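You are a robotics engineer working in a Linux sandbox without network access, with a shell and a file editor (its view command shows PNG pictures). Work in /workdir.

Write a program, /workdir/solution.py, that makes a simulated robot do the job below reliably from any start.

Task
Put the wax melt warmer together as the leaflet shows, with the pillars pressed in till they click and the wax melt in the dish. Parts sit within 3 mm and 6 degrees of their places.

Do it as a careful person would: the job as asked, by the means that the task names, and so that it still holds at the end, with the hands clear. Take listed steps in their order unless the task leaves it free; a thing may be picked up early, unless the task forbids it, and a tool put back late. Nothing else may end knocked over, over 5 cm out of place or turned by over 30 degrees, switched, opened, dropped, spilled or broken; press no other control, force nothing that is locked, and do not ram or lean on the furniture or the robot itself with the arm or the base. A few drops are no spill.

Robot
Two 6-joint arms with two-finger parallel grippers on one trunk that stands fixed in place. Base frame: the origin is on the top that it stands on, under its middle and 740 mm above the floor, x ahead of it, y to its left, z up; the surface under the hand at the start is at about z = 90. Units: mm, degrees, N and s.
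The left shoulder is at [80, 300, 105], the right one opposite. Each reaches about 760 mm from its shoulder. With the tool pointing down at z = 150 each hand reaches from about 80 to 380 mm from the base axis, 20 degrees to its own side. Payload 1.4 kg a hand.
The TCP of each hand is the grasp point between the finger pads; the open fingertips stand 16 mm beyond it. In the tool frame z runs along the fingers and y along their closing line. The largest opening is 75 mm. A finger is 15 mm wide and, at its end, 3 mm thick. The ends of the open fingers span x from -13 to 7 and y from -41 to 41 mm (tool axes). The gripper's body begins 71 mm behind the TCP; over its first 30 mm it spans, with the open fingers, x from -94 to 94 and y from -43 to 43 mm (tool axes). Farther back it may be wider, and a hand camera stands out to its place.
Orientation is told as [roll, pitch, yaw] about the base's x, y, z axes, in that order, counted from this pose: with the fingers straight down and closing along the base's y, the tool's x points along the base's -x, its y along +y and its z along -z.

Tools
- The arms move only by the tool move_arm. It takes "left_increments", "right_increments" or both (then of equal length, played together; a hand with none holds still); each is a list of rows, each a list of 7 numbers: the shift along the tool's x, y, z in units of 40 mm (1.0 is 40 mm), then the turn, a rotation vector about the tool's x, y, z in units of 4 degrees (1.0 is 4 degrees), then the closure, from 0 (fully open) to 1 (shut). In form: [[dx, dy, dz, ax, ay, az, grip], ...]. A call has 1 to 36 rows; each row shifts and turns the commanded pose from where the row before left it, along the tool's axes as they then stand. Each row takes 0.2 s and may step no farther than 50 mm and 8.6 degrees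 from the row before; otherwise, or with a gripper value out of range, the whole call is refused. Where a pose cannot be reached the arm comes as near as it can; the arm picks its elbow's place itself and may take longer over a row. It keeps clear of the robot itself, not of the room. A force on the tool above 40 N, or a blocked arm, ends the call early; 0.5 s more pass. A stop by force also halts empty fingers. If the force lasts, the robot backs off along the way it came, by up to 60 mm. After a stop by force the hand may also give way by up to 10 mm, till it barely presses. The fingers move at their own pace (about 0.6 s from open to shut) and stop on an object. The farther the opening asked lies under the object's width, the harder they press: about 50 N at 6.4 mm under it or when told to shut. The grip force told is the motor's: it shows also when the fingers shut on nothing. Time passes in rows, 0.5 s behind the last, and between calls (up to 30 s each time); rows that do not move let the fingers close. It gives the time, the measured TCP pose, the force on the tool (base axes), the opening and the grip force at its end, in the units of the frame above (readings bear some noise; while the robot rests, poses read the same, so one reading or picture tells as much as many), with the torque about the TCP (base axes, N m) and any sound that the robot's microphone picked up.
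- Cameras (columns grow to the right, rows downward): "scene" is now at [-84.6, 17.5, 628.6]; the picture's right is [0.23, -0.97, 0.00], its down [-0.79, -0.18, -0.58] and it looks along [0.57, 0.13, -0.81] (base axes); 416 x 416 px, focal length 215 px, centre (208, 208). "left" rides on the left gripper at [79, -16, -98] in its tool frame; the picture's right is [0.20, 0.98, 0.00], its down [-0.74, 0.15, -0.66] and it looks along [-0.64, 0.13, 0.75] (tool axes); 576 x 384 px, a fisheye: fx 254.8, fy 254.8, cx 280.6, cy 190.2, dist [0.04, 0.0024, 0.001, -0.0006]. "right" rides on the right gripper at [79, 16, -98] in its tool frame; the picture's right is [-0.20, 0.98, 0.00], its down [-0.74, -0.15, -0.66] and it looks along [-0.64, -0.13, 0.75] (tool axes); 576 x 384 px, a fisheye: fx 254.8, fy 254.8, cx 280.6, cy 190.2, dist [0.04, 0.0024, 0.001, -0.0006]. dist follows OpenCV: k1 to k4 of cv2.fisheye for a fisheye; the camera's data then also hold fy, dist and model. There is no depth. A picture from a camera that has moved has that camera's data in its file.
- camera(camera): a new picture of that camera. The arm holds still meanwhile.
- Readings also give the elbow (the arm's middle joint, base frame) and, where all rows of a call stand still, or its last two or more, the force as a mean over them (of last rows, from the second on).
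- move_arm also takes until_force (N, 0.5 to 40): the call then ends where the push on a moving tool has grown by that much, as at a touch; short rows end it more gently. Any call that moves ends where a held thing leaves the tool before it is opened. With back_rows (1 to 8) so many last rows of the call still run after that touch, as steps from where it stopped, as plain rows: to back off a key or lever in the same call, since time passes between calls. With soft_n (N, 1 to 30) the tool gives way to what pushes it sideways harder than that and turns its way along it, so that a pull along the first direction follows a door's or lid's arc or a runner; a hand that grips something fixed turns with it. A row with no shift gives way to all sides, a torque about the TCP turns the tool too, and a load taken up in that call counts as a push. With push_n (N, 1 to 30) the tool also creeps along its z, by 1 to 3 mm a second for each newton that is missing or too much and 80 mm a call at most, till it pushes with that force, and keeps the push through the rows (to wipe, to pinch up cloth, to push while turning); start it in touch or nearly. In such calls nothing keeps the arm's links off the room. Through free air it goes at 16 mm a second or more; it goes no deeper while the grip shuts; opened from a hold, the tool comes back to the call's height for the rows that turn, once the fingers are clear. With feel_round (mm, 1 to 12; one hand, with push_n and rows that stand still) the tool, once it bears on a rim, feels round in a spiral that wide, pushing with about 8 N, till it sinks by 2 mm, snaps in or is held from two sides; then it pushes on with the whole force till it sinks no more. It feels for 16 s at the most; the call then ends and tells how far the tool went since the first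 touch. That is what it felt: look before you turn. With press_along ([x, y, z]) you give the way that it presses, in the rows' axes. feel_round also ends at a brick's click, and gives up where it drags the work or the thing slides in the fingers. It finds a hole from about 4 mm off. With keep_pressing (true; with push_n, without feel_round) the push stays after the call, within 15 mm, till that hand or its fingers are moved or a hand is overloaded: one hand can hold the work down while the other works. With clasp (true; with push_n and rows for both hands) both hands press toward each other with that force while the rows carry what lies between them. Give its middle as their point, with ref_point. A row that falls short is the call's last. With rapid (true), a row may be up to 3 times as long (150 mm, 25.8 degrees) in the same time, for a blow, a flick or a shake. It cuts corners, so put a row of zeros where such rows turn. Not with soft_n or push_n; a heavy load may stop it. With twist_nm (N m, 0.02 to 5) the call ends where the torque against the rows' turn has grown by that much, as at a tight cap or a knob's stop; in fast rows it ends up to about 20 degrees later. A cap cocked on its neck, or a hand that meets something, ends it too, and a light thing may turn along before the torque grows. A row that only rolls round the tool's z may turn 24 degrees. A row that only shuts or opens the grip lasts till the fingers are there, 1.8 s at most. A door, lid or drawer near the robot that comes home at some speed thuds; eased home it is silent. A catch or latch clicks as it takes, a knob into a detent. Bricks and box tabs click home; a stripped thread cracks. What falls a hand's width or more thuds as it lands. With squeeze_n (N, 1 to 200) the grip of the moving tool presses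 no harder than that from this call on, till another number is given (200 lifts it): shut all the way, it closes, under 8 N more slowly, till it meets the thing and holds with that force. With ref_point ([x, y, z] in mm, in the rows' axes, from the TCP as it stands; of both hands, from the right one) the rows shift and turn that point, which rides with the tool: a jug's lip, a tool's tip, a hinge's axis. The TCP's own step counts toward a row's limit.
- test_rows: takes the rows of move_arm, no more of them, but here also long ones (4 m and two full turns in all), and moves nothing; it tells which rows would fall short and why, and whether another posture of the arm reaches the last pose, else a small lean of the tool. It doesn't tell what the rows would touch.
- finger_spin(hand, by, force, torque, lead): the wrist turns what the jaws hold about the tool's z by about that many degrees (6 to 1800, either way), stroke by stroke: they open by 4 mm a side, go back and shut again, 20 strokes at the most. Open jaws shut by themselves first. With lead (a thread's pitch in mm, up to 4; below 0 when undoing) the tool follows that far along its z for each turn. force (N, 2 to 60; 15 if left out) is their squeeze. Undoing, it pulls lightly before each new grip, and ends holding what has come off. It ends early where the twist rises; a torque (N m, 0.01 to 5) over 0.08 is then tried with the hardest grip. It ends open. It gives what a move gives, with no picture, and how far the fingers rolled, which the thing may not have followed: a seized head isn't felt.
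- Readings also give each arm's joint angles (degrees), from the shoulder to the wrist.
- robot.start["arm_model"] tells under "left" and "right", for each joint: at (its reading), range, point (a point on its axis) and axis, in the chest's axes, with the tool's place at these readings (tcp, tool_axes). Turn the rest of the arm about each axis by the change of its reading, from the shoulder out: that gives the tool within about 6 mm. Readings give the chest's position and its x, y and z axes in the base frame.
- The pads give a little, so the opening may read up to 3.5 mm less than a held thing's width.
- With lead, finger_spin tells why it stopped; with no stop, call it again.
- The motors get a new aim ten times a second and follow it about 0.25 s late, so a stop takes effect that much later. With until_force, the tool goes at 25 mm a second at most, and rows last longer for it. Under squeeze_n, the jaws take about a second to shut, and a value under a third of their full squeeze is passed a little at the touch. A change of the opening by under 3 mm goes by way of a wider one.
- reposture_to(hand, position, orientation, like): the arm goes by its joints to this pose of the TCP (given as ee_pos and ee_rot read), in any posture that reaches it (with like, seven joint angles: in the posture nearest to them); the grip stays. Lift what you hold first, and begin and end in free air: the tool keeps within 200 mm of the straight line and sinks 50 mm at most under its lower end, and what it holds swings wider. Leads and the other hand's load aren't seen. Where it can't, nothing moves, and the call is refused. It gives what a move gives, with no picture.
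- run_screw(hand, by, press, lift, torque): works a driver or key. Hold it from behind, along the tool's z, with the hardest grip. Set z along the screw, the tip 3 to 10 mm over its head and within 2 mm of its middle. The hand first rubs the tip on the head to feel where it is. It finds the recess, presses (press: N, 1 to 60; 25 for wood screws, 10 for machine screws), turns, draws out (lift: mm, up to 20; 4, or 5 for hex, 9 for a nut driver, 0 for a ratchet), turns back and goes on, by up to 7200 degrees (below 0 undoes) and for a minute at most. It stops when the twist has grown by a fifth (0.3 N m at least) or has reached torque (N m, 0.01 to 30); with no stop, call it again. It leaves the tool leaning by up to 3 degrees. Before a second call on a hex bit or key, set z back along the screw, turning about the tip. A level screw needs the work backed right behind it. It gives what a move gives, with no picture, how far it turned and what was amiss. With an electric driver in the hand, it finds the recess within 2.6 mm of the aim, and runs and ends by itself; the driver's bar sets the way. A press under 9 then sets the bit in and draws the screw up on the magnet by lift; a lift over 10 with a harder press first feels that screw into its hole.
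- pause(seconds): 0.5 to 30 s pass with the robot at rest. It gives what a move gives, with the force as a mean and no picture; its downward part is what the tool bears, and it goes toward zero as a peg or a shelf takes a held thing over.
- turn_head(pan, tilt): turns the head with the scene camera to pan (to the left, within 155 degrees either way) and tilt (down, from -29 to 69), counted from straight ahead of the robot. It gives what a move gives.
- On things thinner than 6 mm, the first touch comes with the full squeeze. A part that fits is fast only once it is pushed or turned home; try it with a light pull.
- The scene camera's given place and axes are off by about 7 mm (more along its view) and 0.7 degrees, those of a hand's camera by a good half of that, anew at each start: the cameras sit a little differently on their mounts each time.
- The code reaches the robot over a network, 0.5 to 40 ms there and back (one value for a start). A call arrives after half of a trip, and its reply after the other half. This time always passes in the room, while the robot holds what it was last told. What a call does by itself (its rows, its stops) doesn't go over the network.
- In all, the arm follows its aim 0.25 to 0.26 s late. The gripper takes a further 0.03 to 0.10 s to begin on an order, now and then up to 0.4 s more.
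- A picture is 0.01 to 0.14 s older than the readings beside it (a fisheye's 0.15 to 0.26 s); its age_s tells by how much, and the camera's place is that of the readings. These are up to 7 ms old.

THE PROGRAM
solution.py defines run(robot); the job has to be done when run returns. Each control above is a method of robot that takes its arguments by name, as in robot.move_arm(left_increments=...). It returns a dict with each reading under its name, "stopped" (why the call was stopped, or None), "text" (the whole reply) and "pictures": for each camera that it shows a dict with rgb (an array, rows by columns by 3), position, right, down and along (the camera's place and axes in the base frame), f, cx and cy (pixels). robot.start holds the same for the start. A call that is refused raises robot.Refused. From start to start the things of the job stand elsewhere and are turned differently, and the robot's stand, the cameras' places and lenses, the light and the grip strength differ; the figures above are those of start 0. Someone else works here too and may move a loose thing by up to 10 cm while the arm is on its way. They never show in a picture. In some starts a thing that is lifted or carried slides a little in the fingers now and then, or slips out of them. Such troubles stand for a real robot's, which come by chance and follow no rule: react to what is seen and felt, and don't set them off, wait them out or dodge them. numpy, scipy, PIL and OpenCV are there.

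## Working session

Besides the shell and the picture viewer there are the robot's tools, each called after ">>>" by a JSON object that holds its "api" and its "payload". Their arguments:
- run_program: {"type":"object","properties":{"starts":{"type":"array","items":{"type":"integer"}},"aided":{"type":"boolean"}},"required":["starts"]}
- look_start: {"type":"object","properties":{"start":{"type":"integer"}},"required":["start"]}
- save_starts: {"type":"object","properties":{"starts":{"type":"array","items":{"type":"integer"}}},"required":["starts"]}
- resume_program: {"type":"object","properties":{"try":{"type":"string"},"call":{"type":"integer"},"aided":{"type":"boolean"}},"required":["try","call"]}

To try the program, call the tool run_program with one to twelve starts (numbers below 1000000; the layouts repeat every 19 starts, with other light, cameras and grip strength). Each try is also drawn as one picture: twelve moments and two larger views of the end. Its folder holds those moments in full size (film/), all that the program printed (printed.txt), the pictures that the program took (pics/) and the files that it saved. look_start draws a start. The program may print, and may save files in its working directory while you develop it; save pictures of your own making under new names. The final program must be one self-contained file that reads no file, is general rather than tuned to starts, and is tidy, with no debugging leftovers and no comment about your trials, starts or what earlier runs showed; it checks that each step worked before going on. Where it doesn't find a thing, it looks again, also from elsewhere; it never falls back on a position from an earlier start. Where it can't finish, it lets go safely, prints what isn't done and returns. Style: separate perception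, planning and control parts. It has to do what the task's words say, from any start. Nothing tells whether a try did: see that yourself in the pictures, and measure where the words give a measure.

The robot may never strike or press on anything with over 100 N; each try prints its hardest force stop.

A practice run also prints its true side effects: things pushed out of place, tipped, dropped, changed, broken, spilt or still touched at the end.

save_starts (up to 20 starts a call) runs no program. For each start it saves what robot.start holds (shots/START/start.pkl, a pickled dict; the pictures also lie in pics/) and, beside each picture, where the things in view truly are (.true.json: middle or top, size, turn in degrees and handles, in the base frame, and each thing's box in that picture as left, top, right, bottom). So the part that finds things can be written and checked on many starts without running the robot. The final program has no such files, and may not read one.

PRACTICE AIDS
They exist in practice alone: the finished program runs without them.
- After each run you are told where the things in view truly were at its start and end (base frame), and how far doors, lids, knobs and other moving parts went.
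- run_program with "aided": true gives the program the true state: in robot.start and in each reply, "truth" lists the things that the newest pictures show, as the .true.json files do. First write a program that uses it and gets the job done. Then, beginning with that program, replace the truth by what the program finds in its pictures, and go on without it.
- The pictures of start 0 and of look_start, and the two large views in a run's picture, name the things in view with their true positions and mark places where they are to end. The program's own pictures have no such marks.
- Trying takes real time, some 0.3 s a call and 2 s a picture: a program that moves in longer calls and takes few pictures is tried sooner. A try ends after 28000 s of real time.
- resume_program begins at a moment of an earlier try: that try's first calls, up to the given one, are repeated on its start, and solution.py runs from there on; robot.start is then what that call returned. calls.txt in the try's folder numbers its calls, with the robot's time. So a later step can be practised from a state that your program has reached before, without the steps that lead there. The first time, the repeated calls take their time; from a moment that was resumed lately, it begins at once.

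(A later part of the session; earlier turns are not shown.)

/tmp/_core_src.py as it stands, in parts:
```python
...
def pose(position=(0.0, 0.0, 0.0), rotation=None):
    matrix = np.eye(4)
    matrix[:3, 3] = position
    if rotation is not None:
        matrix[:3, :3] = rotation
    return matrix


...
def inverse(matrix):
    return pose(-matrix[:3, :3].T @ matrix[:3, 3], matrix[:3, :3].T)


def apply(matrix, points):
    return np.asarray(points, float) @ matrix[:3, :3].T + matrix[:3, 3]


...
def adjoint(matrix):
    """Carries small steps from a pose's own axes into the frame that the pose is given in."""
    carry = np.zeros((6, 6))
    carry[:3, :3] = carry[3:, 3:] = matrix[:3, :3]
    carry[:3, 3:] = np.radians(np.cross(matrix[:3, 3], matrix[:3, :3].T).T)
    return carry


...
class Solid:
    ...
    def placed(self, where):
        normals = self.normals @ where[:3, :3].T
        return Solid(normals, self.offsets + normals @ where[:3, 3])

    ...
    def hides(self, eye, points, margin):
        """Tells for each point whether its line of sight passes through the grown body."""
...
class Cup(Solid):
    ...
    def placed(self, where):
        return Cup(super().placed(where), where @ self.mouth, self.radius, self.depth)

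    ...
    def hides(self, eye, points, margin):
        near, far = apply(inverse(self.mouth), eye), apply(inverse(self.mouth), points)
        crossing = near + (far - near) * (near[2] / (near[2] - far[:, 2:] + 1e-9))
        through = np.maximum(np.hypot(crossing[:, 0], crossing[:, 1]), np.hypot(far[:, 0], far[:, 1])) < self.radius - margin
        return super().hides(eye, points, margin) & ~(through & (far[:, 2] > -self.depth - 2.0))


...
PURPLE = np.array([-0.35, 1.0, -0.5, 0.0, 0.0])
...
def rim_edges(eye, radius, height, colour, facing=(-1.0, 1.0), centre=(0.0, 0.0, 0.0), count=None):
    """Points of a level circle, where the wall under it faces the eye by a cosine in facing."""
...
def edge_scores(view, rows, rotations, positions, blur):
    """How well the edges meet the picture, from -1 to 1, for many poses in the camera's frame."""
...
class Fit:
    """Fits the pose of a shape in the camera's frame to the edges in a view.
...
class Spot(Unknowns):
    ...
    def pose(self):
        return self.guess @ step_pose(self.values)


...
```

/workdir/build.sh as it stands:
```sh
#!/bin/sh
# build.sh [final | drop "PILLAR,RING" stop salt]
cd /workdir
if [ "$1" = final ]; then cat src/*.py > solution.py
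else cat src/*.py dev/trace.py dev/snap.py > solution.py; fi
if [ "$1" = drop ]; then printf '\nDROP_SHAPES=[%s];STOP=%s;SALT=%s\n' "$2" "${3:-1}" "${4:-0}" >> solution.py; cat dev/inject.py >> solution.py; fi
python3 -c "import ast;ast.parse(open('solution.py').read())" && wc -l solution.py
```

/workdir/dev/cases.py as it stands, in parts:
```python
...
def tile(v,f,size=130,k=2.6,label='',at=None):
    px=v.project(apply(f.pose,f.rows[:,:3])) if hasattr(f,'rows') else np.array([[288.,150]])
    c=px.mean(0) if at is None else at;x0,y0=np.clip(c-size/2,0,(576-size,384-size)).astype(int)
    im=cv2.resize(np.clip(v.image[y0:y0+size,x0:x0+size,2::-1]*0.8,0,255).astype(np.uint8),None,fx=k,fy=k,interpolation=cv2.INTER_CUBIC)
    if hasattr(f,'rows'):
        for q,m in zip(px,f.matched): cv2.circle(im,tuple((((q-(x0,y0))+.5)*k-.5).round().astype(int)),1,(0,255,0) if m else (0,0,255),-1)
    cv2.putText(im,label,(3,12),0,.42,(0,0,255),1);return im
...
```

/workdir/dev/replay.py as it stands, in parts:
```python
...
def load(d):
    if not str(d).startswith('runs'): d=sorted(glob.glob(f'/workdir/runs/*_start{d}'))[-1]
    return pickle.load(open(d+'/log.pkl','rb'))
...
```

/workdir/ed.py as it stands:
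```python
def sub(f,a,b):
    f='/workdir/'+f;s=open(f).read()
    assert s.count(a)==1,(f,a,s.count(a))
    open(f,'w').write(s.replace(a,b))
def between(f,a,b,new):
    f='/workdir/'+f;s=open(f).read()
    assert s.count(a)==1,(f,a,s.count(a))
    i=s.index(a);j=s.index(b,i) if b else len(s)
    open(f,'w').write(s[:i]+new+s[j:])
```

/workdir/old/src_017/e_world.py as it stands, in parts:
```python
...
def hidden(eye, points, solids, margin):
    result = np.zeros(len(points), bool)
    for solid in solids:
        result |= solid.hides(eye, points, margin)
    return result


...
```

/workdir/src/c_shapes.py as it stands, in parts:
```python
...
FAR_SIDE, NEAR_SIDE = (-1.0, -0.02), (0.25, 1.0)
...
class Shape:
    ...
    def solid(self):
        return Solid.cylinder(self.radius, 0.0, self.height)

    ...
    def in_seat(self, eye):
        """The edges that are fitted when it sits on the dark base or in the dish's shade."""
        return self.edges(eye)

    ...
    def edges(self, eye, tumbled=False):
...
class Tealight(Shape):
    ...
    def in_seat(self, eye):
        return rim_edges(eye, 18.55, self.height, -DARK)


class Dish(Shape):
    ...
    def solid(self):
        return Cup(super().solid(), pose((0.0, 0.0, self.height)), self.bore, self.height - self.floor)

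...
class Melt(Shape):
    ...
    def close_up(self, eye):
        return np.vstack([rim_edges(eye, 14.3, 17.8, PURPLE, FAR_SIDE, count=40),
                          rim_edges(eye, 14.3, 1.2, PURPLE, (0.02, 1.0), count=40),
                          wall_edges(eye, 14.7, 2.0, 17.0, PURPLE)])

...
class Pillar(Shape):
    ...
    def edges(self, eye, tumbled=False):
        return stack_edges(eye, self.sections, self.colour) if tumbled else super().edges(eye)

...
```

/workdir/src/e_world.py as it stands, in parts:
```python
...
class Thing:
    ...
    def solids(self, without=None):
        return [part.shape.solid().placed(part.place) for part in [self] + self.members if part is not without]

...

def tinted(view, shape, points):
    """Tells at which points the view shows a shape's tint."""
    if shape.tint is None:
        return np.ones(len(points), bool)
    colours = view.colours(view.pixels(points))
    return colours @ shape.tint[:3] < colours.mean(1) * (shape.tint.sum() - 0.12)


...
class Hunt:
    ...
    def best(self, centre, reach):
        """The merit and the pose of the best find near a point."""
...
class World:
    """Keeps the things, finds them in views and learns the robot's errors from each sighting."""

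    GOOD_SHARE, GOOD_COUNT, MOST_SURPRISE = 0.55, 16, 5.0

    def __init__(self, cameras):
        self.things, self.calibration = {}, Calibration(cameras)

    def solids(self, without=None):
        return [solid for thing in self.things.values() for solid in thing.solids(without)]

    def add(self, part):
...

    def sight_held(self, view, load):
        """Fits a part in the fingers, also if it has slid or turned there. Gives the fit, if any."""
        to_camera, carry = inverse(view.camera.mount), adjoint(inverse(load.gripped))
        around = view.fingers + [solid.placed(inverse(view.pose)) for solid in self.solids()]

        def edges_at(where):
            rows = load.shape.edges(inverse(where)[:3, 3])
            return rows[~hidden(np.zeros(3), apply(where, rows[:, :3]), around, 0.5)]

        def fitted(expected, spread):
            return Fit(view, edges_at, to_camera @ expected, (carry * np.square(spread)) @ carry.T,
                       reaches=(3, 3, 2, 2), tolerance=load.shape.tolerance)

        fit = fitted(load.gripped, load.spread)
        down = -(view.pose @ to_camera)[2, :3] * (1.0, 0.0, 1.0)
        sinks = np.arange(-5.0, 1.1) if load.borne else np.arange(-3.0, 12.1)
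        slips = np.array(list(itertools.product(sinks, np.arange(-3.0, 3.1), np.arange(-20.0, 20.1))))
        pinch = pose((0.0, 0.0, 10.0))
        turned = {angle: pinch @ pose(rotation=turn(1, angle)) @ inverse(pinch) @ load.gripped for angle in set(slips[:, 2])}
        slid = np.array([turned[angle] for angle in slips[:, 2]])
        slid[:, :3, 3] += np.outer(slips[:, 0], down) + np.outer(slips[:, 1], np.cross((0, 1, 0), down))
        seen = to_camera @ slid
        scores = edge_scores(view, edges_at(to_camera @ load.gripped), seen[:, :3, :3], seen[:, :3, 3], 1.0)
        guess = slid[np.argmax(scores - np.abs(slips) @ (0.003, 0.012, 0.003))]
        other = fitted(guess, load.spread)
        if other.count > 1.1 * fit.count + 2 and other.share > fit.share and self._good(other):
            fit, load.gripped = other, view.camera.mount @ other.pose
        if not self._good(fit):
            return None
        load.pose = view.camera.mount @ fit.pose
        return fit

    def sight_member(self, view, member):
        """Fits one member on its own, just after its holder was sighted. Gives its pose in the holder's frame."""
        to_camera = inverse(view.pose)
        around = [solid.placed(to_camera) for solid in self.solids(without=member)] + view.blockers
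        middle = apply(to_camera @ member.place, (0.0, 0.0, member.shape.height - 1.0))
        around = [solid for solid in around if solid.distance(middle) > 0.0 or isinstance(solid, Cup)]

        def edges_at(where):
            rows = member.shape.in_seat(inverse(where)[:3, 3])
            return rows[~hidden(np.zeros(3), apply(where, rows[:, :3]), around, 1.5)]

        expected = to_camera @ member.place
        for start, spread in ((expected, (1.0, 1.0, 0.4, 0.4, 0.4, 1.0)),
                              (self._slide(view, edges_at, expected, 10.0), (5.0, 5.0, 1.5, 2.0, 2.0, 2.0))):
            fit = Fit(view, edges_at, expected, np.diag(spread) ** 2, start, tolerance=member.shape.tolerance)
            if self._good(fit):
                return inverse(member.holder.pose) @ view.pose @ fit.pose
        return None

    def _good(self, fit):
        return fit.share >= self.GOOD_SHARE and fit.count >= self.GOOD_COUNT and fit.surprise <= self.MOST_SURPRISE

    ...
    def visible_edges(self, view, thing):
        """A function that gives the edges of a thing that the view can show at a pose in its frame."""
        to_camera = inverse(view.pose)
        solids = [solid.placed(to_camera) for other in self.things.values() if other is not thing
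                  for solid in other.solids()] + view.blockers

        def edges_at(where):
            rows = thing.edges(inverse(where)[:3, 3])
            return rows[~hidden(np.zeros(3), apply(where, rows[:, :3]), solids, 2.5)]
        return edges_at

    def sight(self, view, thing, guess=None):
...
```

```bash
cd /workdir; export OMP_NUM_THREADS=1; grep -H "held" runs/02[2-5]*/dev.txt | grep -E "SLIP|BAD" | sed 's#runs/##; s#/dev.txt:##' | cut -c1-150 | awk '{print}' | head -150; grep -c held runs/025*/dev.txt
```

```text
022_start222    held melt dish  BAD sh 0.56 n 25 sur 3.8 [ 0.  0. -0.  0.  0.  0.]
022_start222    held melt dish SLIP ok  sh 0.79 n 59 sur 1.8 [-9.8  -0.23  8.02  0.47  2.39 -0.28]
022_start222    held melt dish SLIP ok  sh 0.62 n 48 sur 2.1 [-6.26  0.15  7.51  0.59 10.18 -0.53]
022_start222    held melt dish  BAD sh 0.60 n 44 sur 2.0 [-6.52  0.38  7.03  0.63 10.87 -0.81]
022_start222    held melt dish SLIP ok  sh 0.71 n 53 sur 2.0 [-13.16  -0.01  16.64   1.2    5.22  -0.84]
022_start223    held melt dish SLIP ok  sh 0.62 n 43 sur 3.7 [-6.55 -0.29  0.11  0.05  9.1   0.06]
022_start223    held melt dish SLIP ok  sh 0.59 n 42 sur 0.7 [-7.58 -0.31  1.49 -0.03  8.53  0.14]
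022_start223    held melt dish  BAD sh 0.59 n 41 sur 4.0 [-0. -0. -0.  0.  0.  0.]
022_start223    held melt dish SLIP ok  sh 0.61 n 46 sur 2.6 [-11.85   0.53   7.     0.14   5.74  -0.29]
022_start223    held melt dish SLIP ok  sh 0.66 n 47 sur 3.4 [-7.07 -0.19 -0.38  0.66  8.64 -0.51]
022_start223    held melt dish SLIP ok  sh 0.64 n 50 sur 2.9 [-9.35 -0.31  3.3   1.68  7.72 -1.14]
022_start225    held brass pillar SLIP ok  sh 0.87 n 72 sur 1.9 [ 0.89  0.33  1.84  0.49  0.96 -0.15]
022_start225    held brass pillar SLIP ok  sh 0.87 n 71 sur 1.4 [-1.44  0.14 -2.15 -0.07  1.09  0.02]
022_start225    held melt dish SLIP ok  sh 0.86 n 86 sur 2.1 [-1.04  0.15 -1.47 -0.11 -0.4   0.01]
022_start226    held brass pillar SLIP ok  sh 0.80 n 66 sur 1.6 [-2.48  0.28  0.92  0.36  1.24 -0.09]
022_start227    held melt dish SLIP ok  sh 0.68 n 47 sur 4.0 [ 3.39 -0.83 -1.16  0.76 -5.56 -0.21]
022_start227    held melt dish  BAD sh 0.66 n 43 sur 2.9 [ 4.3  -1.12 -2.09  0.91 -8.53 -0.25]
022_start227    held melt dish SLIP ok  sh 0.71 n 47 sur 2.1 [  6.75  -0.95  -3.03   1.1  -12.85  -0.36]
022_start227    held melt dish  BAD sh 0.52 n 37 sur 2.5 [-0.  0. -0.  0.  0.  0.]
022_start227    held melt dish SLIP ok  sh 0.70 n 54 sur 3.1 [-8.73  0.5   3.19 -0.92  5.74  0.66]
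022_start227    held melt dish SLIP ok  sh 0.72 n 51 sur 2.5 [-4.56 -0.02  5.18 -0.34 -2.42  0.59]
022_start228    held brass pillar SLIP ok  sh 0.71 n 54 sur 1.5 [-2.62  0.11  0.77 -0.46  1.01  0.08]
022_start229    held melt dish SLIP ok  sh 0.63 n 49 sur 2.3 [-10.96  -0.14   5.36   0.51   7.89  -0.34]
022_start229    held melt dish SLIP ok  sh 0.69 n 52 sur 1.3 [-9.69 -0.07  7.88  0.89  2.82 -0.65]
023_start230    held wax melt  BAD sh 0.31 n 12 sur 1.8 [-0.63  0.26 -0.52 -0.32 -0.74  0.02]
023_start230    held wax melt  BAD sh 0.41 n 14 sur 0.3 [-0.63  0.26 -0.52 -0.32 -0.74  0.02]
023_start231    held tealight SLIP ok  sh 0.78 n 64 sur 1.2 [-1.75  0.18 -1.31 -0.4  -1.3   0.14]
023_start231    held brass pillar SLIP ok  sh 0.91 n 77 sur 2.2 [-3.13  0.43  2.19  0.43  1.64 -0.14]
023_start232    held wax melt  BAD sh 0.41 n 16 sur 0.3 [-0.45 -0.03 -0.24  0.07 -0.72 -0.02]
023_start232    held wax melt  BAD sh 0.37 n 13 sur 1.3 [-0.45 -0.03 -0.24  0.07 -0.72 -0.02]
023_start233    held brass pillar SLIP ok  sh 0.94 n 77 sur 2.4 [-0.92  0.48 -1.29  0.09  0.7  -0.03]
023_start233    held wax melt  BAD sh 0.61 n 22 sur 1.3 [-0.  0.  0.  0.  0.  0.]
023_start233    held wax melt  BAD sh 0.37 n 14 sur 1.4 [-0.  0.  0.  0.  0.  0.]
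023_start235    held brass pillar SLIP ok  sh 0.86 n 75 sur 2.9 [-2.78  0.43  2.47  0.73  1.46 -0.18]
023_start235    held brass pillar SLIP ok  sh 0.68 n 52 sur 1.2 [ 6.69  0.15 10.88  0.12 -2.21 -0.04]
023_start235    held brass pillar SLIP ok  sh 0.87 n 77 sur 1.5 [ 9.57  0.18 20.85  0.21  0.52 -0.07]
023_start237    held brass pillar  BAD sh 0.55 n 42 sur 1.6 [ 0. -0.  0.  0.  0.  0.]
023_start237    held melt dish SLIP ok  sh 0.75 n 77 sur 4.9 [-1.16  0.3  -2.7  -0.18 -0.64 -0.  ]
023_start237    held melt dish  BAD sh 0.55 n 55 sur 2.9 [ 0. -0.  0.  0.  0.  0.]
023_start237    held wax melt  BAD sh 0.52 n 25 sur 1.7 [ 0.45  0.3   0.3  -0.24 -0.41 -0.02]
023_start237    held wax melt  BAD sh 0.44 n 15 sur 0.8 [ 0.45  0.3   0.3  -0.24 -0.41 -0.02]
023_start238    held dish ring SLIP ok  sh 0.84 n 139 sur 3.4 [-0.94  1.29 -0.45 -0.57 -0.1  -2.51]
023_start238    held melt dish SLIP ok  sh 0.86 n 19 sur 0.6 [-0.23 -0.1  -2.07 -0.    3.29  0.08]
023_start238    held melt dish SLIP ok  sh 0.59 n 42 sur 3.7 [-1.92  0.37 -2.87  0.24  0.73 -0.54]
023_start238    held wax melt  BAD sh 0.00 n 0 sur 0.0 [ 0.51  0.09  0.45 -0.07  0.41  0.  ]
023_start238    held wax melt  BAD sh 0.45 n 10 sur 1.4 [ 0.51  0.09  0.45 -0.07  0.41  0.  ]
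023_start238    held wax melt  BAD sh 0.47 n 8 sur 1.6 [ 0.51  0.09  0.45 -0.07  0.41  0.  ]
023_start238    held wax melt  BAD sh 0.64 n 25 sur 3.5 [ 0.51  0.09  0.45 -0.07  0.41  0.  ]
023_start238    held wax melt  BAD sh 0.59 n 23 sur 3.1 [ 0.41  0.11  0.38 -0.12  0.28  0.03]
023_start238    held wax melt  BAD sh 0.00 n 0 sur 0.0 [ 0.41  0.11  0.38 -0.12  0.28  0.03]
023_start238    held wax melt  BAD sh 0.50 n 8 sur 1.5 [ 0.41  0.11  0.38 -0.12  0.28  0.03]
023_start238    held wax melt SLIP ok  sh 0.79 n 38 sur 1.5 [ 2.8   0.3   1.18 -0.25 -0.09  0.01]
023_start238    held wax melt  BAD sh 0.51 n 22 sur 2.1 [ 2.88  0.36  1.06 -0.26 -0.13  0.01]
023_start238    held wax melt  BAD sh 0.31 n 11 sur 1.8 [ 2.88  0.36  1.06 -0.26 -0.13  0.01]
023_start239    held wax melt  BAD sh 0.55 n 23 sur 0.6 [ 0.02  0.13  0.02 -0.13 -0.14  0.  ]
024_start101    held brass pillar SLIP ok  sh 0.82 n 69 sur 1.3 [ 2.01 -0.24  3.46  0.24 -1.05 -0.17]
024_start101    held brass pillar SLIP ok  sh 0.85 n 62 sur 1.6 [ 0.7  -0.41  3.09  0.06 -0.15 -0.05]
024_start101    held brass pillar SLIP ok  sh 0.84 n 68 sur 2.4 [ 2.45 -0.55  2.57  0.13  0.34 -0.02]
024_start101    held melt dish SLIP ok  sh 0.83 n 85 sur 3.0 [ 1.45 -0.29  1.66  0.23 -0.55 -0.04]
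024_start101    held wax melt  BAD sh 0.57 n 27 sur 1.0 [ 0.72 -0.23  0.45  0.25  0.48 -0.02]
024_start101    held wax melt  BAD sh 0.42 n 18 sur 1.7 [ 0.69 -0.21  0.51  0.13  0.3   0.01]
024_start101    held wax melt  BAD sh 0.49 n 19 sur 1.4 [ 0.69 -0.21  0.51  0.13  0.3   0.01]
024_start101    held wax melt  BAD sh 0.38 n 18 sur 2.5 [ 0.43  0.02 -0.91  0.1  -1.47 -0.04]
024_start101    held wax melt  BAD sh 0.35 n 16 sur 1.2 [ 0.43  0.02 -0.91  0.1  -1.47 -0.04]
024_start101    held wax melt  BAD sh 0.53 n 25 sur 1.4 [ 0.74 -0.17  0.45  0.13  0.43  0.  ]
024_start101    held wax melt  BAD sh 0.40 n 17 sur 0.9 [ 0.44 -0.01 -0.88  0.1  -1.15 -0.03]
024_start101    held wax melt  BAD sh 0.57 n 27 sur 1.3 [ 0.71 -0.17  0.54  0.2   0.43 -0.02]
024_start101    held wax melt  BAD sh 0.55 n 26 sur 1.2 [ 0.71 -0.17  0.54  0.2   0.43 -0.02]
024_start101    held wax melt  BAD sh 0.45 n 19 sur 2.2 [-0.04 -0.01 -0.92  0.03 -0.53 -0.01]
024_start101    held wax melt  BAD sh 0.46 n 19 sur 2.2 [-0.04 -0.01 -0.92  0.03 -0.53 -0.01]
024_start105    held melt dish SLIP ok  sh 0.86 n 88 sur 3.5 [ 4.36  0.12  1.21  0.02 -3.2  -0.06]
024_start105    held wax melt  BAD sh 0.33 n 16 sur 0.6 [-0.11  0.14 -0.19 -0.1  -0.24  0.  ]
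024_start105    held wax melt  BAD sh 0.30 n 13 sur 2.2 [-0.11  0.14 -0.19 -0.1  -0.24  0.  ]
024_start105    held wax melt  BAD sh 0.33 n 10 sur 1.0 [-0.11  0.14 -0.19 -0.1  -0.24  0.  ]
024_start19    held dish ring SLIP ok  sh 0.69 n 102 sur 4.3 [-2.57  0.99  2.18 -0.74  3.21  0.79]
024_start19    held wax melt  BAD sh 0.37 n 17 sur 2.0 [ 1.45  0.03  1.53  0.05  0.61 -0.01]
024_start19    held wax melt  BAD sh 0.40 n 19 sur 1.5 [ 1.45  0.03  1.53  0.05  0.61 -0.01]
024_start240    held wax melt  BAD sh 0.40 n 17 sur 2.1 [ 0.35  0.21 -0.17 -0.23 -0.36  0.02]
024_start241    held wax melt  BAD sh 0.39 n 18 sur 1.6 [-0.21  0.19 -0.32 -0.11 -0.78 -0.01]
024_start243    held brass pillar SLIP ok  sh 0.88 n 74 sur 2.0 [-1.05  0.31 -1.21  0.19  0.33 -0.05]
024_start243    held wax melt  BAD sh 0.42 n 20 sur 0.9 [-0.22  0.13 -0.35 -0.12 -0.58  0.01]
024_start243    held wax melt  BAD sh 0.21 n 10 sur 1.1 [-0.22  0.13 -0.35 -0.12 -0.58  0.01]
024_start244    held brass pillar SLIP ok  sh 0.76 n 59 sur 1.6 [-0.92  0.08 -1.96  0.07 -0.04 -0.02]
024_start244    held brass pillar SLIP ok  sh 0.60 n 50 sur 2.1 [ 3.81  0.2  11.23  0.57 -2.73 -0.15]
024_start244    held brass pillar SLIP ok  sh 0.94 n 81 sur 2.2 [ 6.39  0.13 23.83  0.9  -1.32 -0.23]
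024_start244    held wax melt  BAD sh 0.21 n 10 sur 1.0 [-0.34  0.27 -0.89 -0.17 -0.96 -0.  ]
024_start244    held wax melt  BAD sh 0.17 n 8 sur 0.5 [-0.34  0.27 -0.89 -0.17 -0.96 -0.  ]
024_start245    held wax melt SLIP ok  sh 0.55 n 21 sur 0.9 [ 0.39 -0.11 -2.73  0.09 -4.88 -0.01]
024_start245    held wax melt  BAD sh 0.48 n 21 sur 0.8 [ 0.39 -0.11 -2.73  0.09 -4.88 -0.01]
024_start245    held wax melt  BAD sh 0.51 n 19 sur 0.7 [ 0.39 -0.11 -2.73  0.09 -4.88 -0.01]
024_start246    held brass pillar  BAD sh 0.53 n 40 sur 2.2 [-0.  0. -0.  0.  0.  0.]
024_start246    held brass pillar SLIP ok  sh 0.70 n 53 sur 2.5 [ 0.99  0.53  5.59  0.44  5.66 -0.15]
024_start246    held brass pillar SLIP ok  sh 0.90 n 61 sur 2.2 [ 5.1   0.81 16.76 -0.08 -0.53 -0.01]
024_start246    held brass pillar SLIP ok  sh 0.92 n 70 sur 3.0 [-1.01  0.74 -2.56  0.14  0.15 -0.02]
024_start247    held wax melt  BAD sh 0.47 n 22 sur 0.8 [-0.24  0.25 -0.28 -0.19 -0.61  0.  ]
024_start247    held wax melt  BAD sh 0.34 n 13 sur 1.1 [-0.24  0.25 -0.28 -0.19 -0.61  0.  ]
024_start247    held wax melt  BAD sh 0.33 n 13 sur 1.0 [-0.24  0.25 -0.28 -0.19 -0.61  0.  ]
024_start247    held wax melt  BAD sh 0.21 n 10 sur 1.3 [-0.24  0.25 -0.28 -0.19 -0.61  0.  ]
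024_start248    held brass pillar SLIP ok  sh 0.84 n 73 sur 2.5 [-2.79  0.52  3.25  0.5   2.32 -0.14]
024_start248    held wax melt SLIP ok  sh 0.89 n 41 sur 0.8 [ 0.05  0.16 -1.13 -0.18 -2.35  0.01]
025_start249    held wax melt  BAD sh 0.35 n 17 sur 0.9 [-0.83  0.22 -0.89 -0.27 -0.78  0.03]
025_start249    held wax melt  BAD sh 0.21 n 10 sur 1.4 [-0.83  0.22 -0.89 -0.27 -0.78  0.03]
025_start250    held brass pillar SLIP ok  sh 0.80 n 64 sur 1.8 [-0.9   0.34 -1.59  0.31 -0.02 -0.08]
025_start251    held brass pillar  BAD sh 0.54 n 45 sur 3.8 [-0.21  0.11  1.07 -0.14  0.57  0.03]
025_start251    held brass pillar  BAD sh 0.54 n 43 sur 3.0 [-0.21  0.11  1.07 -0.14  0.57  0.03]
025_start251    held brass pillar SLIP ok  sh 0.58 n 45 sur 2.5 [  3.99  -0.13   3.15   0.89 -18.68  -0.07]
025_start251    held brass pillar  BAD sh 0.58 n 19 sur 1.9 [  3.99  -0.13   3.15   0.89 -18.68  -0.07]
025_start251    held brass pillar SLIP ok  sh 0.78 n 63 sur 2.0 [  4.37  -0.37  15.82   0.39 -22.03  -0.08]
025_start251    held brass pillar SLIP ok  sh 0.74 n 57 sur 1.2 [  3.64  -0.46  15.62   0.08 -28.61  -0.11]
025_start251    held brass pillar  BAD sh 0.65 n 28 sur 0.6 [  3.64  -0.46  15.62   0.08 -28.61  -0.11]
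025_start251    held brass pillar  BAD sh 0.63 n 27 sur 0.7 [  3.64  -0.46  15.62   0.08 -28.61  -0.11]
025_start251    held brass pillar  BAD sh 0.48 n 15 sur 0.3 [  3.64  -0.46  15.62   0.08 -28.61  -0.11]
025_start251    held brass pillar  BAD sh 0.42 n 16 sur 1.5 [  3.64  -0.46  15.62   0.08 -28.61  -0.11]
025_start251    held brass pillar  BAD sh 0.46 n 17 sur 1.2 [  3.64  -0.46  15.62   0.08 -28.61  -0.11]
025_start251    held brass pillar  BAD sh 0.39 n 13 sur 0.9 [  3.64  -0.46  15.62   0.08 -28.61  -0.11]
025_start251    held brass pillar  BAD sh 0.32 n 13 sur 0.9 [  3.64  -0.46  15.62   0.08 -28.61  -0.11]
025_start251    held brass pillar  BAD sh 0.41 n 12 sur 1.4 [  3.64  -0.46  15.62   0.08 -28.61  -0.11]
025_start251    held brass pillar  BAD sh 0.43 n 12 sur 2.5 [  3.64  -0.46  15.62   0.08 -28.61  -0.11]
025_start251    held brass pillar  BAD sh 0.58 n 14 sur 0.7 [  3.64  -0.46  15.62   0.08 -28.61  -0.11]
025_start251    held brass pillar  BAD sh 0.37 n 11 sur 0.7 [  3.64  -0.46  15.62   0.08 -28.61  -0.11]
025_start251    held brass pillar  BAD sh 0.55 n 12 sur 0.7 [  3.64  -0.46  15.62   0.08 -28.61  -0.11]
025_start251    held brass pillar  BAD sh 0.59 n 13 sur 0.7 [  3.64  -0.46  15.62   0.08 -28.61  -0.11]
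025_start251    held brass pillar SLIP ok  sh 0.83 n 67 sur 1.8 [-3.    0.34  2.98  0.16  1.6  -0.04]
025_start252    held brass pillar SLIP ok  sh 0.80 n 66 sur 1.7 [-1.5   0.15 -1.49  0.35  0.43 -0.13]
025_start252    held wax melt  BAD sh 0.42 n 16 sur 0.9 [ 0.    0.21 -0.17 -0.04 -0.4  -0.03]
025_start252    held wax melt  BAD sh 0.42 n 18 sur 1.3 [ 0.    0.21 -0.17 -0.04 -0.4  -0.03]
025_start252    held wax melt  BAD sh 0.47 n 15 sur 0.7 [ 0.    0.21 -0.17 -0.04 -0.4  -0.03]
025_start253    held tealight  BAD sh 0.44 n 36 sur 0.7 [-0.85 -0.35 -0.53  0.14  0.05  0.01]
025_start253    held tealight  BAD sh 0.51 n 41 sur 1.0 [-0.85 -0.35 -0.53  0.14  0.05  0.01]
025_start253    held tealight  BAD sh 0.51 n 41 sur 0.9 [-0.85 -0.35 -0.53  0.14  0.05  0.01]
025_start253    held tealight  BAD sh 0.39 n 24 sur 0.3 [-0.85 -0.35 -0.53  0.14  0.05  0.01]
025_start253    held brass pillar SLIP ok  sh 0.94 n 72 sur 1.9 [ 1.52 -0.43  1.31 -0.24 -0.03  0.28]
025_start253    held wax melt  BAD sh 0.60 n 27 sur 1.1 [ 0.29  0.04  0.26  0.06  0.19 -0.03]
025_start253    held wax melt  BAD sh 0.41 n 14 sur 1.0 [ 0.03  0.1  -0.63 -0.06 -0.68 -0.  ]
025_start254    held wax melt  BAD sh 0.20 n 9 sur 1.4 [-0.59  0.17 -0.54 -0.07 -0.31 -0.  ]
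025_start254    held wax melt  BAD sh 0.26 n 10 sur 1.0 [-0.59  0.17 -0.54 -0.07 -0.31 -0.  ]
025_start256    held brass pillar SLIP ok  sh 0.69 n 47 sur 1.5 [-0.69 -0.11 -0.97  0.5  -0.15  0.45]
025_start256    held brass pillar SLIP ok  sh 0.79 n 48 sur 1.9 [ 2.28 -0.33 -2.79  0.59 -8.    0.37]
025_start256    held wax melt SLIP ok  sh 0.74 n 34 sur 2.2 [ 0.83  0.35 -1.15 -0.44 -2.7   0.03]
025_start257    held wax melt  BAD sh 0.35 n 17 sur 2.6 [-0.13  0.01 -0.01 -0.03 -0.12  0.01]
025_start257    held wax melt  BAD sh 0.23 n 10 sur 0.7 [-0.13  0.01 -0.01 -0.03 -0.12  0.01]
025_start258    held dish ring SLIP ok  sh 0.64 n 107 sur 2.0 [-2.14 -2.    1.2   0.45 -0.46  1.05]
025_start258    held wax melt  BAD sh 0.40 n 17 sur 1.2 [ 0.15  0.2   0.07 -0.05 -0.48 -0.01]
025_start258    held wax melt  BAD sh 0.53 n 20 sur 0.8 [ 0.15  0.2   0.07 -0.05 -0.48 -0.01]
025_start259    held brass pillar SLIP ok  sh 0.89 n 70 sur 1.5 [-0.65  0.19 -2.66  0.    0.1  -0.  ]
025_start259    held brass pillar SLIP ok  sh 0.80 n 68 sur 1.4 [ 4.17  0.3  10.05  0.33  2.03 -0.16]
025_start259    held brass pillar SLIP ok  sh 0.82 n 72 sur 1.2 [ 8.09  0.43 19.28  0.25  0.47 -0.11]
025_start259    held wax melt  BAD sh 0.45 n 19 sur 1.3 [-0.15  0.23 -0.41 -0.23 -0.44  0.04]
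025_start259    held wax melt  BAD sh 0.42 n 14 sur 0.9 [-0.15  0.23 -0.41 -0.23 -0.44  0.04]
runs/025_start249/dev.txt:29
runs/025_start250/dev.txt:48
runs/025_start251/dev.txt:32
runs/025_start252/dev.txt:31
runs/025_start253/dev.txt:42
runs/025_start254/dev.txt:32
runs/025_start255/dev.txt:38
runs/025_start256/dev.txt:54
runs/025_start257/dev.txt:32
runs/025_start258/dev.txt:30
runs/025_start259/dev.txt:34
runs/025_start261/dev.txt:43
```

```bash
cd /workdir; export OMP_NUM_THREADS=1; cp -r src old/src_025b; cat > /tmp/e.py <<'E'
exec(open('/workdir/ed.py').read())
sub('src/c_shapes.py',"""rim_edges(eye, 14.3, 17.8, PURPLE, FAR_SIDE, count=40),
                          rim_edges(eye, 14.3, 1.2, PURPLE, (0.02, 1.0), count=40),""",
"""rim_edges(eye, 13.9, 17.4, PURPLE, FAR_SIDE, count=40),
                          rim_edges(eye, 14.6, 0.6, PURPLE, (0.02, 1.0), count=40),""")
between('src/e_world.py',"    def sight_held(self, view, load):","    def sight_member(",'''    def sight_held(self, view, load):
        """Fits a part in the fingers, also if it has slid or turned there. Gives the fit, if any."""
        shape, to_camera, carry = load.shape, inverse(view.camera.mount), adjoint(inverse(load.gripped))
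        around = view.fingers + [solid.placed(inverse(view.pose)) for solid in self.solids()]
        plain, shaded = (unhidden(edges, around, 0.5) for edges in (shape.edges, shape.in_seat))

        def fitted(expected, edges_at):
            return Fit(view, edges_at, to_camera @ expected, (carry * np.square(load.spread)) @ carry.T,
                       reaches=(3, 3, 2, 2), tolerance=shape.tolerance)

        fit = fitted(load.gripped, plain)
        other = fitted(self._slip(view, load, plain, fit.share < self.SURE_SHARE), plain)
        slid = other.count > 1.1 * fit.count + 2 and other.share > fit.share and self._good(other)
        fit = other if slid else fit
        if fit.share < self.SURE_SHARE:
            other = fitted(load.gripped, shaded)
            if other.share > max(fit.share + 0.1, self.SURE_SHARE) and self._good(other):
                fit, slid = other, False
        if not self._good(fit):
            return None
        load.pose = view.camera.mount @ fit.pose
        load.gripped = load.pose if slid else load.gripped
        return fit

    @staticmethod
    def _slip(view, load, edges_at, far):
        """Sinks and turns a part in the fingers, a little or far, to where its edges meet the picture best."""
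        to_camera, pinch = inverse(view.camera.mount), pose((0.0, 0.0, 10.0))
        down = -(view.pose @ to_camera)[2, :3] * (1.0, 0.0, 1.0)
        steps = np.array(list(itertools.product(np.arange(-5.0, 5.1), np.arange(-3.0, 3.1), np.arange(-14.0, 14.1))))
        sinks = (-11.0, 0.0) if load.borne else np.arange(0.0, load.shape.height / 3 + 9.0, 11.0)
        tried = []
        for sink, angle in itertools.product(sinks, (0.0, -29.0, 29.0)) if far else [(0.0, 0.0)]:
            slips = steps + (sink, 0.0, angle)
            slid = np.tile(pinch, (len(slips), 1, 1))
            slid[:, :3, :3] = Rotation.from_euler("y", slips[:, 2:], degrees=True).as_matrix()
            slid[:, :3, 3] += np.outer(slips[:, 0], down) + np.outer(slips[:, 1], np.cross((0, 1, 0), down))
            seen = to_camera @ slid @ inverse(pinch) @ load.gripped
            rows = edges_at(seen[len(seen) // 2])
            if len(rows) >= 20:
                scores = edge_scores(view, rows, seen[:, :3, :3], seen[:, :3, 3], 1.0) - np.abs(slips) @ (0.003, 0.012, 0.003)
                tried.append((scores.max(), view.camera.mount @ seen[scores.argmax()]))
        return max(tried, key=lambda trial: trial[0], default=(0.0, load.gripped))[1]

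''')
sub('src/e_world.py','''
        def edges_at(where):
            rows = member.shape.in_seat(inverse(where)[:3, 3])
            return rows[~hidden(np.zeros(3), apply(where, rows[:, :3]), around, 1.5)]

        expected = to_camera @ member.place
''','''        edges_at, expected = unhidden(member.shape.in_seat, around, 1.5), to_camera @ member.place
''')
sub('src/e_world.py','''for solid in other.solids()] + view.blockers

        def edges_at(where):
            rows = thing.edges(inverse(where)[:3, 3])
            return rows[~hidden(np.zeros(3), apply(where, rows[:, :3]), solids, 2.5)]
        return edges_at
''','''for solid in other.solids()]
        return unhidden(thing.edges, solids + view.blockers, 2.5)
''')
sub('src/e_world.py','''def tinted(view''','''def unhidden(edges, solids, margin):
    """A function that gives those edges of a shape that no solid hides. Poses and solids are in a camera's frame."""
    def edges_at(where):
        rows = edges(inverse(where)[:3, 3])
        return rows[~hidden(np.zeros(3), apply(where, rows[:, :3]), solids, margin)]
    return edges_at


def tinted(view''')
sub('src/e_world.py',"GOOD_SHARE, GOOD_COUNT, MOST_SURPRISE = 0.55, 16, 5.0","GOOD_SHARE, SURE_SHARE, GOOD_COUNT, MOST_SURPRISE = 0.55, 0.75, 16, 5.0")
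E
python3 /tmp/e.py; ./build.sh; cat dev/snap.py dev/core.py dev/replay.py; cat dev/inject.py
```

```text
2499 solution.py
Trace.snaps=[]
def _snapshot(job,tag):
    th=lambda t:(t.shape.name,t.pose.copy(),t.tumbled,t.seated,t.seen,[th(m) for m in t.members])
    Trace.snaps.append(dict(tag=tag,call=len(Trace.calls)-1,things=[th(t) for t in job.world.things.values()],working=job.working,
        arms={s:dict(mount=a.model.told_mount,values=a.model.values.copy(),refused=list(a.model.refused),told=a.told,opening=a.opening,load=a.load and (a.load.shape.name,a.load.pose)) for s,a in job.arms.items()}))
_nm3=Assembler.next_move
def _snap_next(s): _snapshot(s,'move');return _nm3(s)
Assembler.next_move=_snap_next
_lk3=Assembler.look
def _snap_look(s,arm=None):
    v=_lk3(s,arm);_snapshot(s,'look');Trace.snaps[-1]['view']=(v.pose,[(x.normals,x.offsets) for x in v.blockers],v.joints,arm and arm.side);return v
Assembler.look=_snap_look
import glob,pickle,os,sys
import numpy as np
np.set_printoptions(precision=2,suppress=True,linewidth=200)
_src='\n'.join(open(f).read() for f in sorted(glob.glob('/workdir/src/*.py')))
open('/tmp/_core_src.py','w').write(_src)
exec(compile(_src,'/tmp/_core_src.py','exec'))
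sys.path.insert(0,'/workdir')
from mont import montage
def told(r,side): return pose(r[side+'_ee_pos'],Rotation.from_euler('xyz',r[side+'_ee_rot'],degrees=True).as_matrix()@POINTING_DOWN)
def draw(view,fits,box=None,k=3):
    im=cv2.resize(np.clip(view.image[...,:3],0,255).astype(np.uint8)[...,::-1],None,fx=k,fy=k,interpolation=cv2.INTER_CUBIC)
    allp=[]
    for f in fits:
        if not hasattr(f,'rows'): continue
        px=view.project(apply(f.pose,f.rows[:,:3]));allp.append(px)
        for p,m in zip(px,f.matched): cv2.circle(im,tuple(((p+.5)*k-.5).round().astype(int)),1,(0,255,0) if m else (0,0,255),-1)
    if box:
        c=(np.vstack(allp).min(0)+np.vstack(allp).max(0))/2 if allp else np.array([288,130])
        x0,y0=np.clip(c-box/2,0,[view.image.shape[1]-box,view.image.shape[0]-box]).astype(int)
        im=im[y0*k:(y0+box)*k,x0*k:(x0+box)*k]
    return im
"""helpers to load logged pictures"""
def load(d):
    if not str(d).startswith('runs'): d=sorted(glob.glob(f'/workdir/runs/*_start{d}'))[-1]
    return pickle.load(open(d+'/log.pkl','rb'))
def logged_view(L,n):
    p=dict(list(L['calls'][n][2]['pictures'].values())[0]);p['rgb']=cv2.imdecode(p['rgb'],1);return View(p)


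# ---------------- development only: practice drops ----------------
import zlib
DROP=DROP_SHAPES;Assembler.MOST_TROUBLES=4+2*len(DROP)
_tv=Assembler.travel
def _drop_travel(s,arm,goal):
    if not hasattr(s,'rng'):
        s.rng=np.random.default_rng(zlib.crc32(np.asarray(s.link.start['pictures']['scene']['rgb']).tobytes())+SALT)
        s.due={sh:(int(s.rng.integers(3)) if sh is PILLAR else 0) for sh in DROP};say('DUE',{k.name:v for k,v in s.due.items()})
    sh=arm.load and arm.load.shape
    if sh in s.due and arm.load.tries==1 and STEPS.count(sh)-s.steps_left().count(sh)==s.due[sh]:
        del s.due[sh];path=s.planner(arm).route(arm.pose,goal);k=max(int(s.rng.uniform(0.0,0.97)*len(path)),1)
        arm.follow(path[1:k+1])
        if s.rng.random()<0.85:
            a=s.rng.uniform(0,360);tip=s.rng.uniform(8,20)
            for sign in (1,-1):
                g=pose(arm.pose[:3,3]+(0,0,6),step_pose(np.r_[0,0,0,sign*tip*direction(a)])[:3,:3]@arm.pose[:3,:3])
                if s.planner(arm).reaches(g,2.0) and s.planner(arm).room(g,True)>3: arm.follow([g]);break
        load,arm.load=arm.load,None;arm.closure=1-min((arm.opening+(18 if sh is RING else 12))/75,1)
        say('INJECT',sh.name,k,len(path),apply(arm.pose@load.pose,sh.middle))
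        arm._send([np.zeros(6)]);arm.settle();arm.lift(15.0);arm.load=load;arm.closure=1.0;arm._send([np.zeros(6)]*2)
        say('INJECT: still held');return _tv(s,arm,goal)
    return _tv(s,arm,goal)
Assembler.travel=_drop_travel
_nm2=Assembler.next_move
class Done(Exception): pass
def _stop(s):
    if STOP and not s.due and not s.arms[s.working].load and len(s.steps_left())<getattr(s,'left_at',0): raise Done('recovered')
    if s.due: s.left_at=len(s.steps_left())
    return _nm2(s)
Assembler.next_move=_stop
_ch=Assembler.check
_lk=Assembler.look
def _look(s,arm=None):
    v=_lk(s,arm)
    for t in getattr(Trace,'truth',None) or []:
        for sh in s.losses:
            if t['name'].startswith(sh.name) and (sh is not PILLAR or t.get('size',[0,0,0])[2]<90 or abs(t['centre'][2]-60)>3) and str(t['centre'])!=getattr(s,'told',{}).get(t['name']):
                s.told=dict(getattr(s,'told',{}),**{t['name']:str(t['centre'])});say('    TRUTH',{k:v for k,v in t.items() if k not in('box','handles')})
    return v
Assembler.look=_look
```

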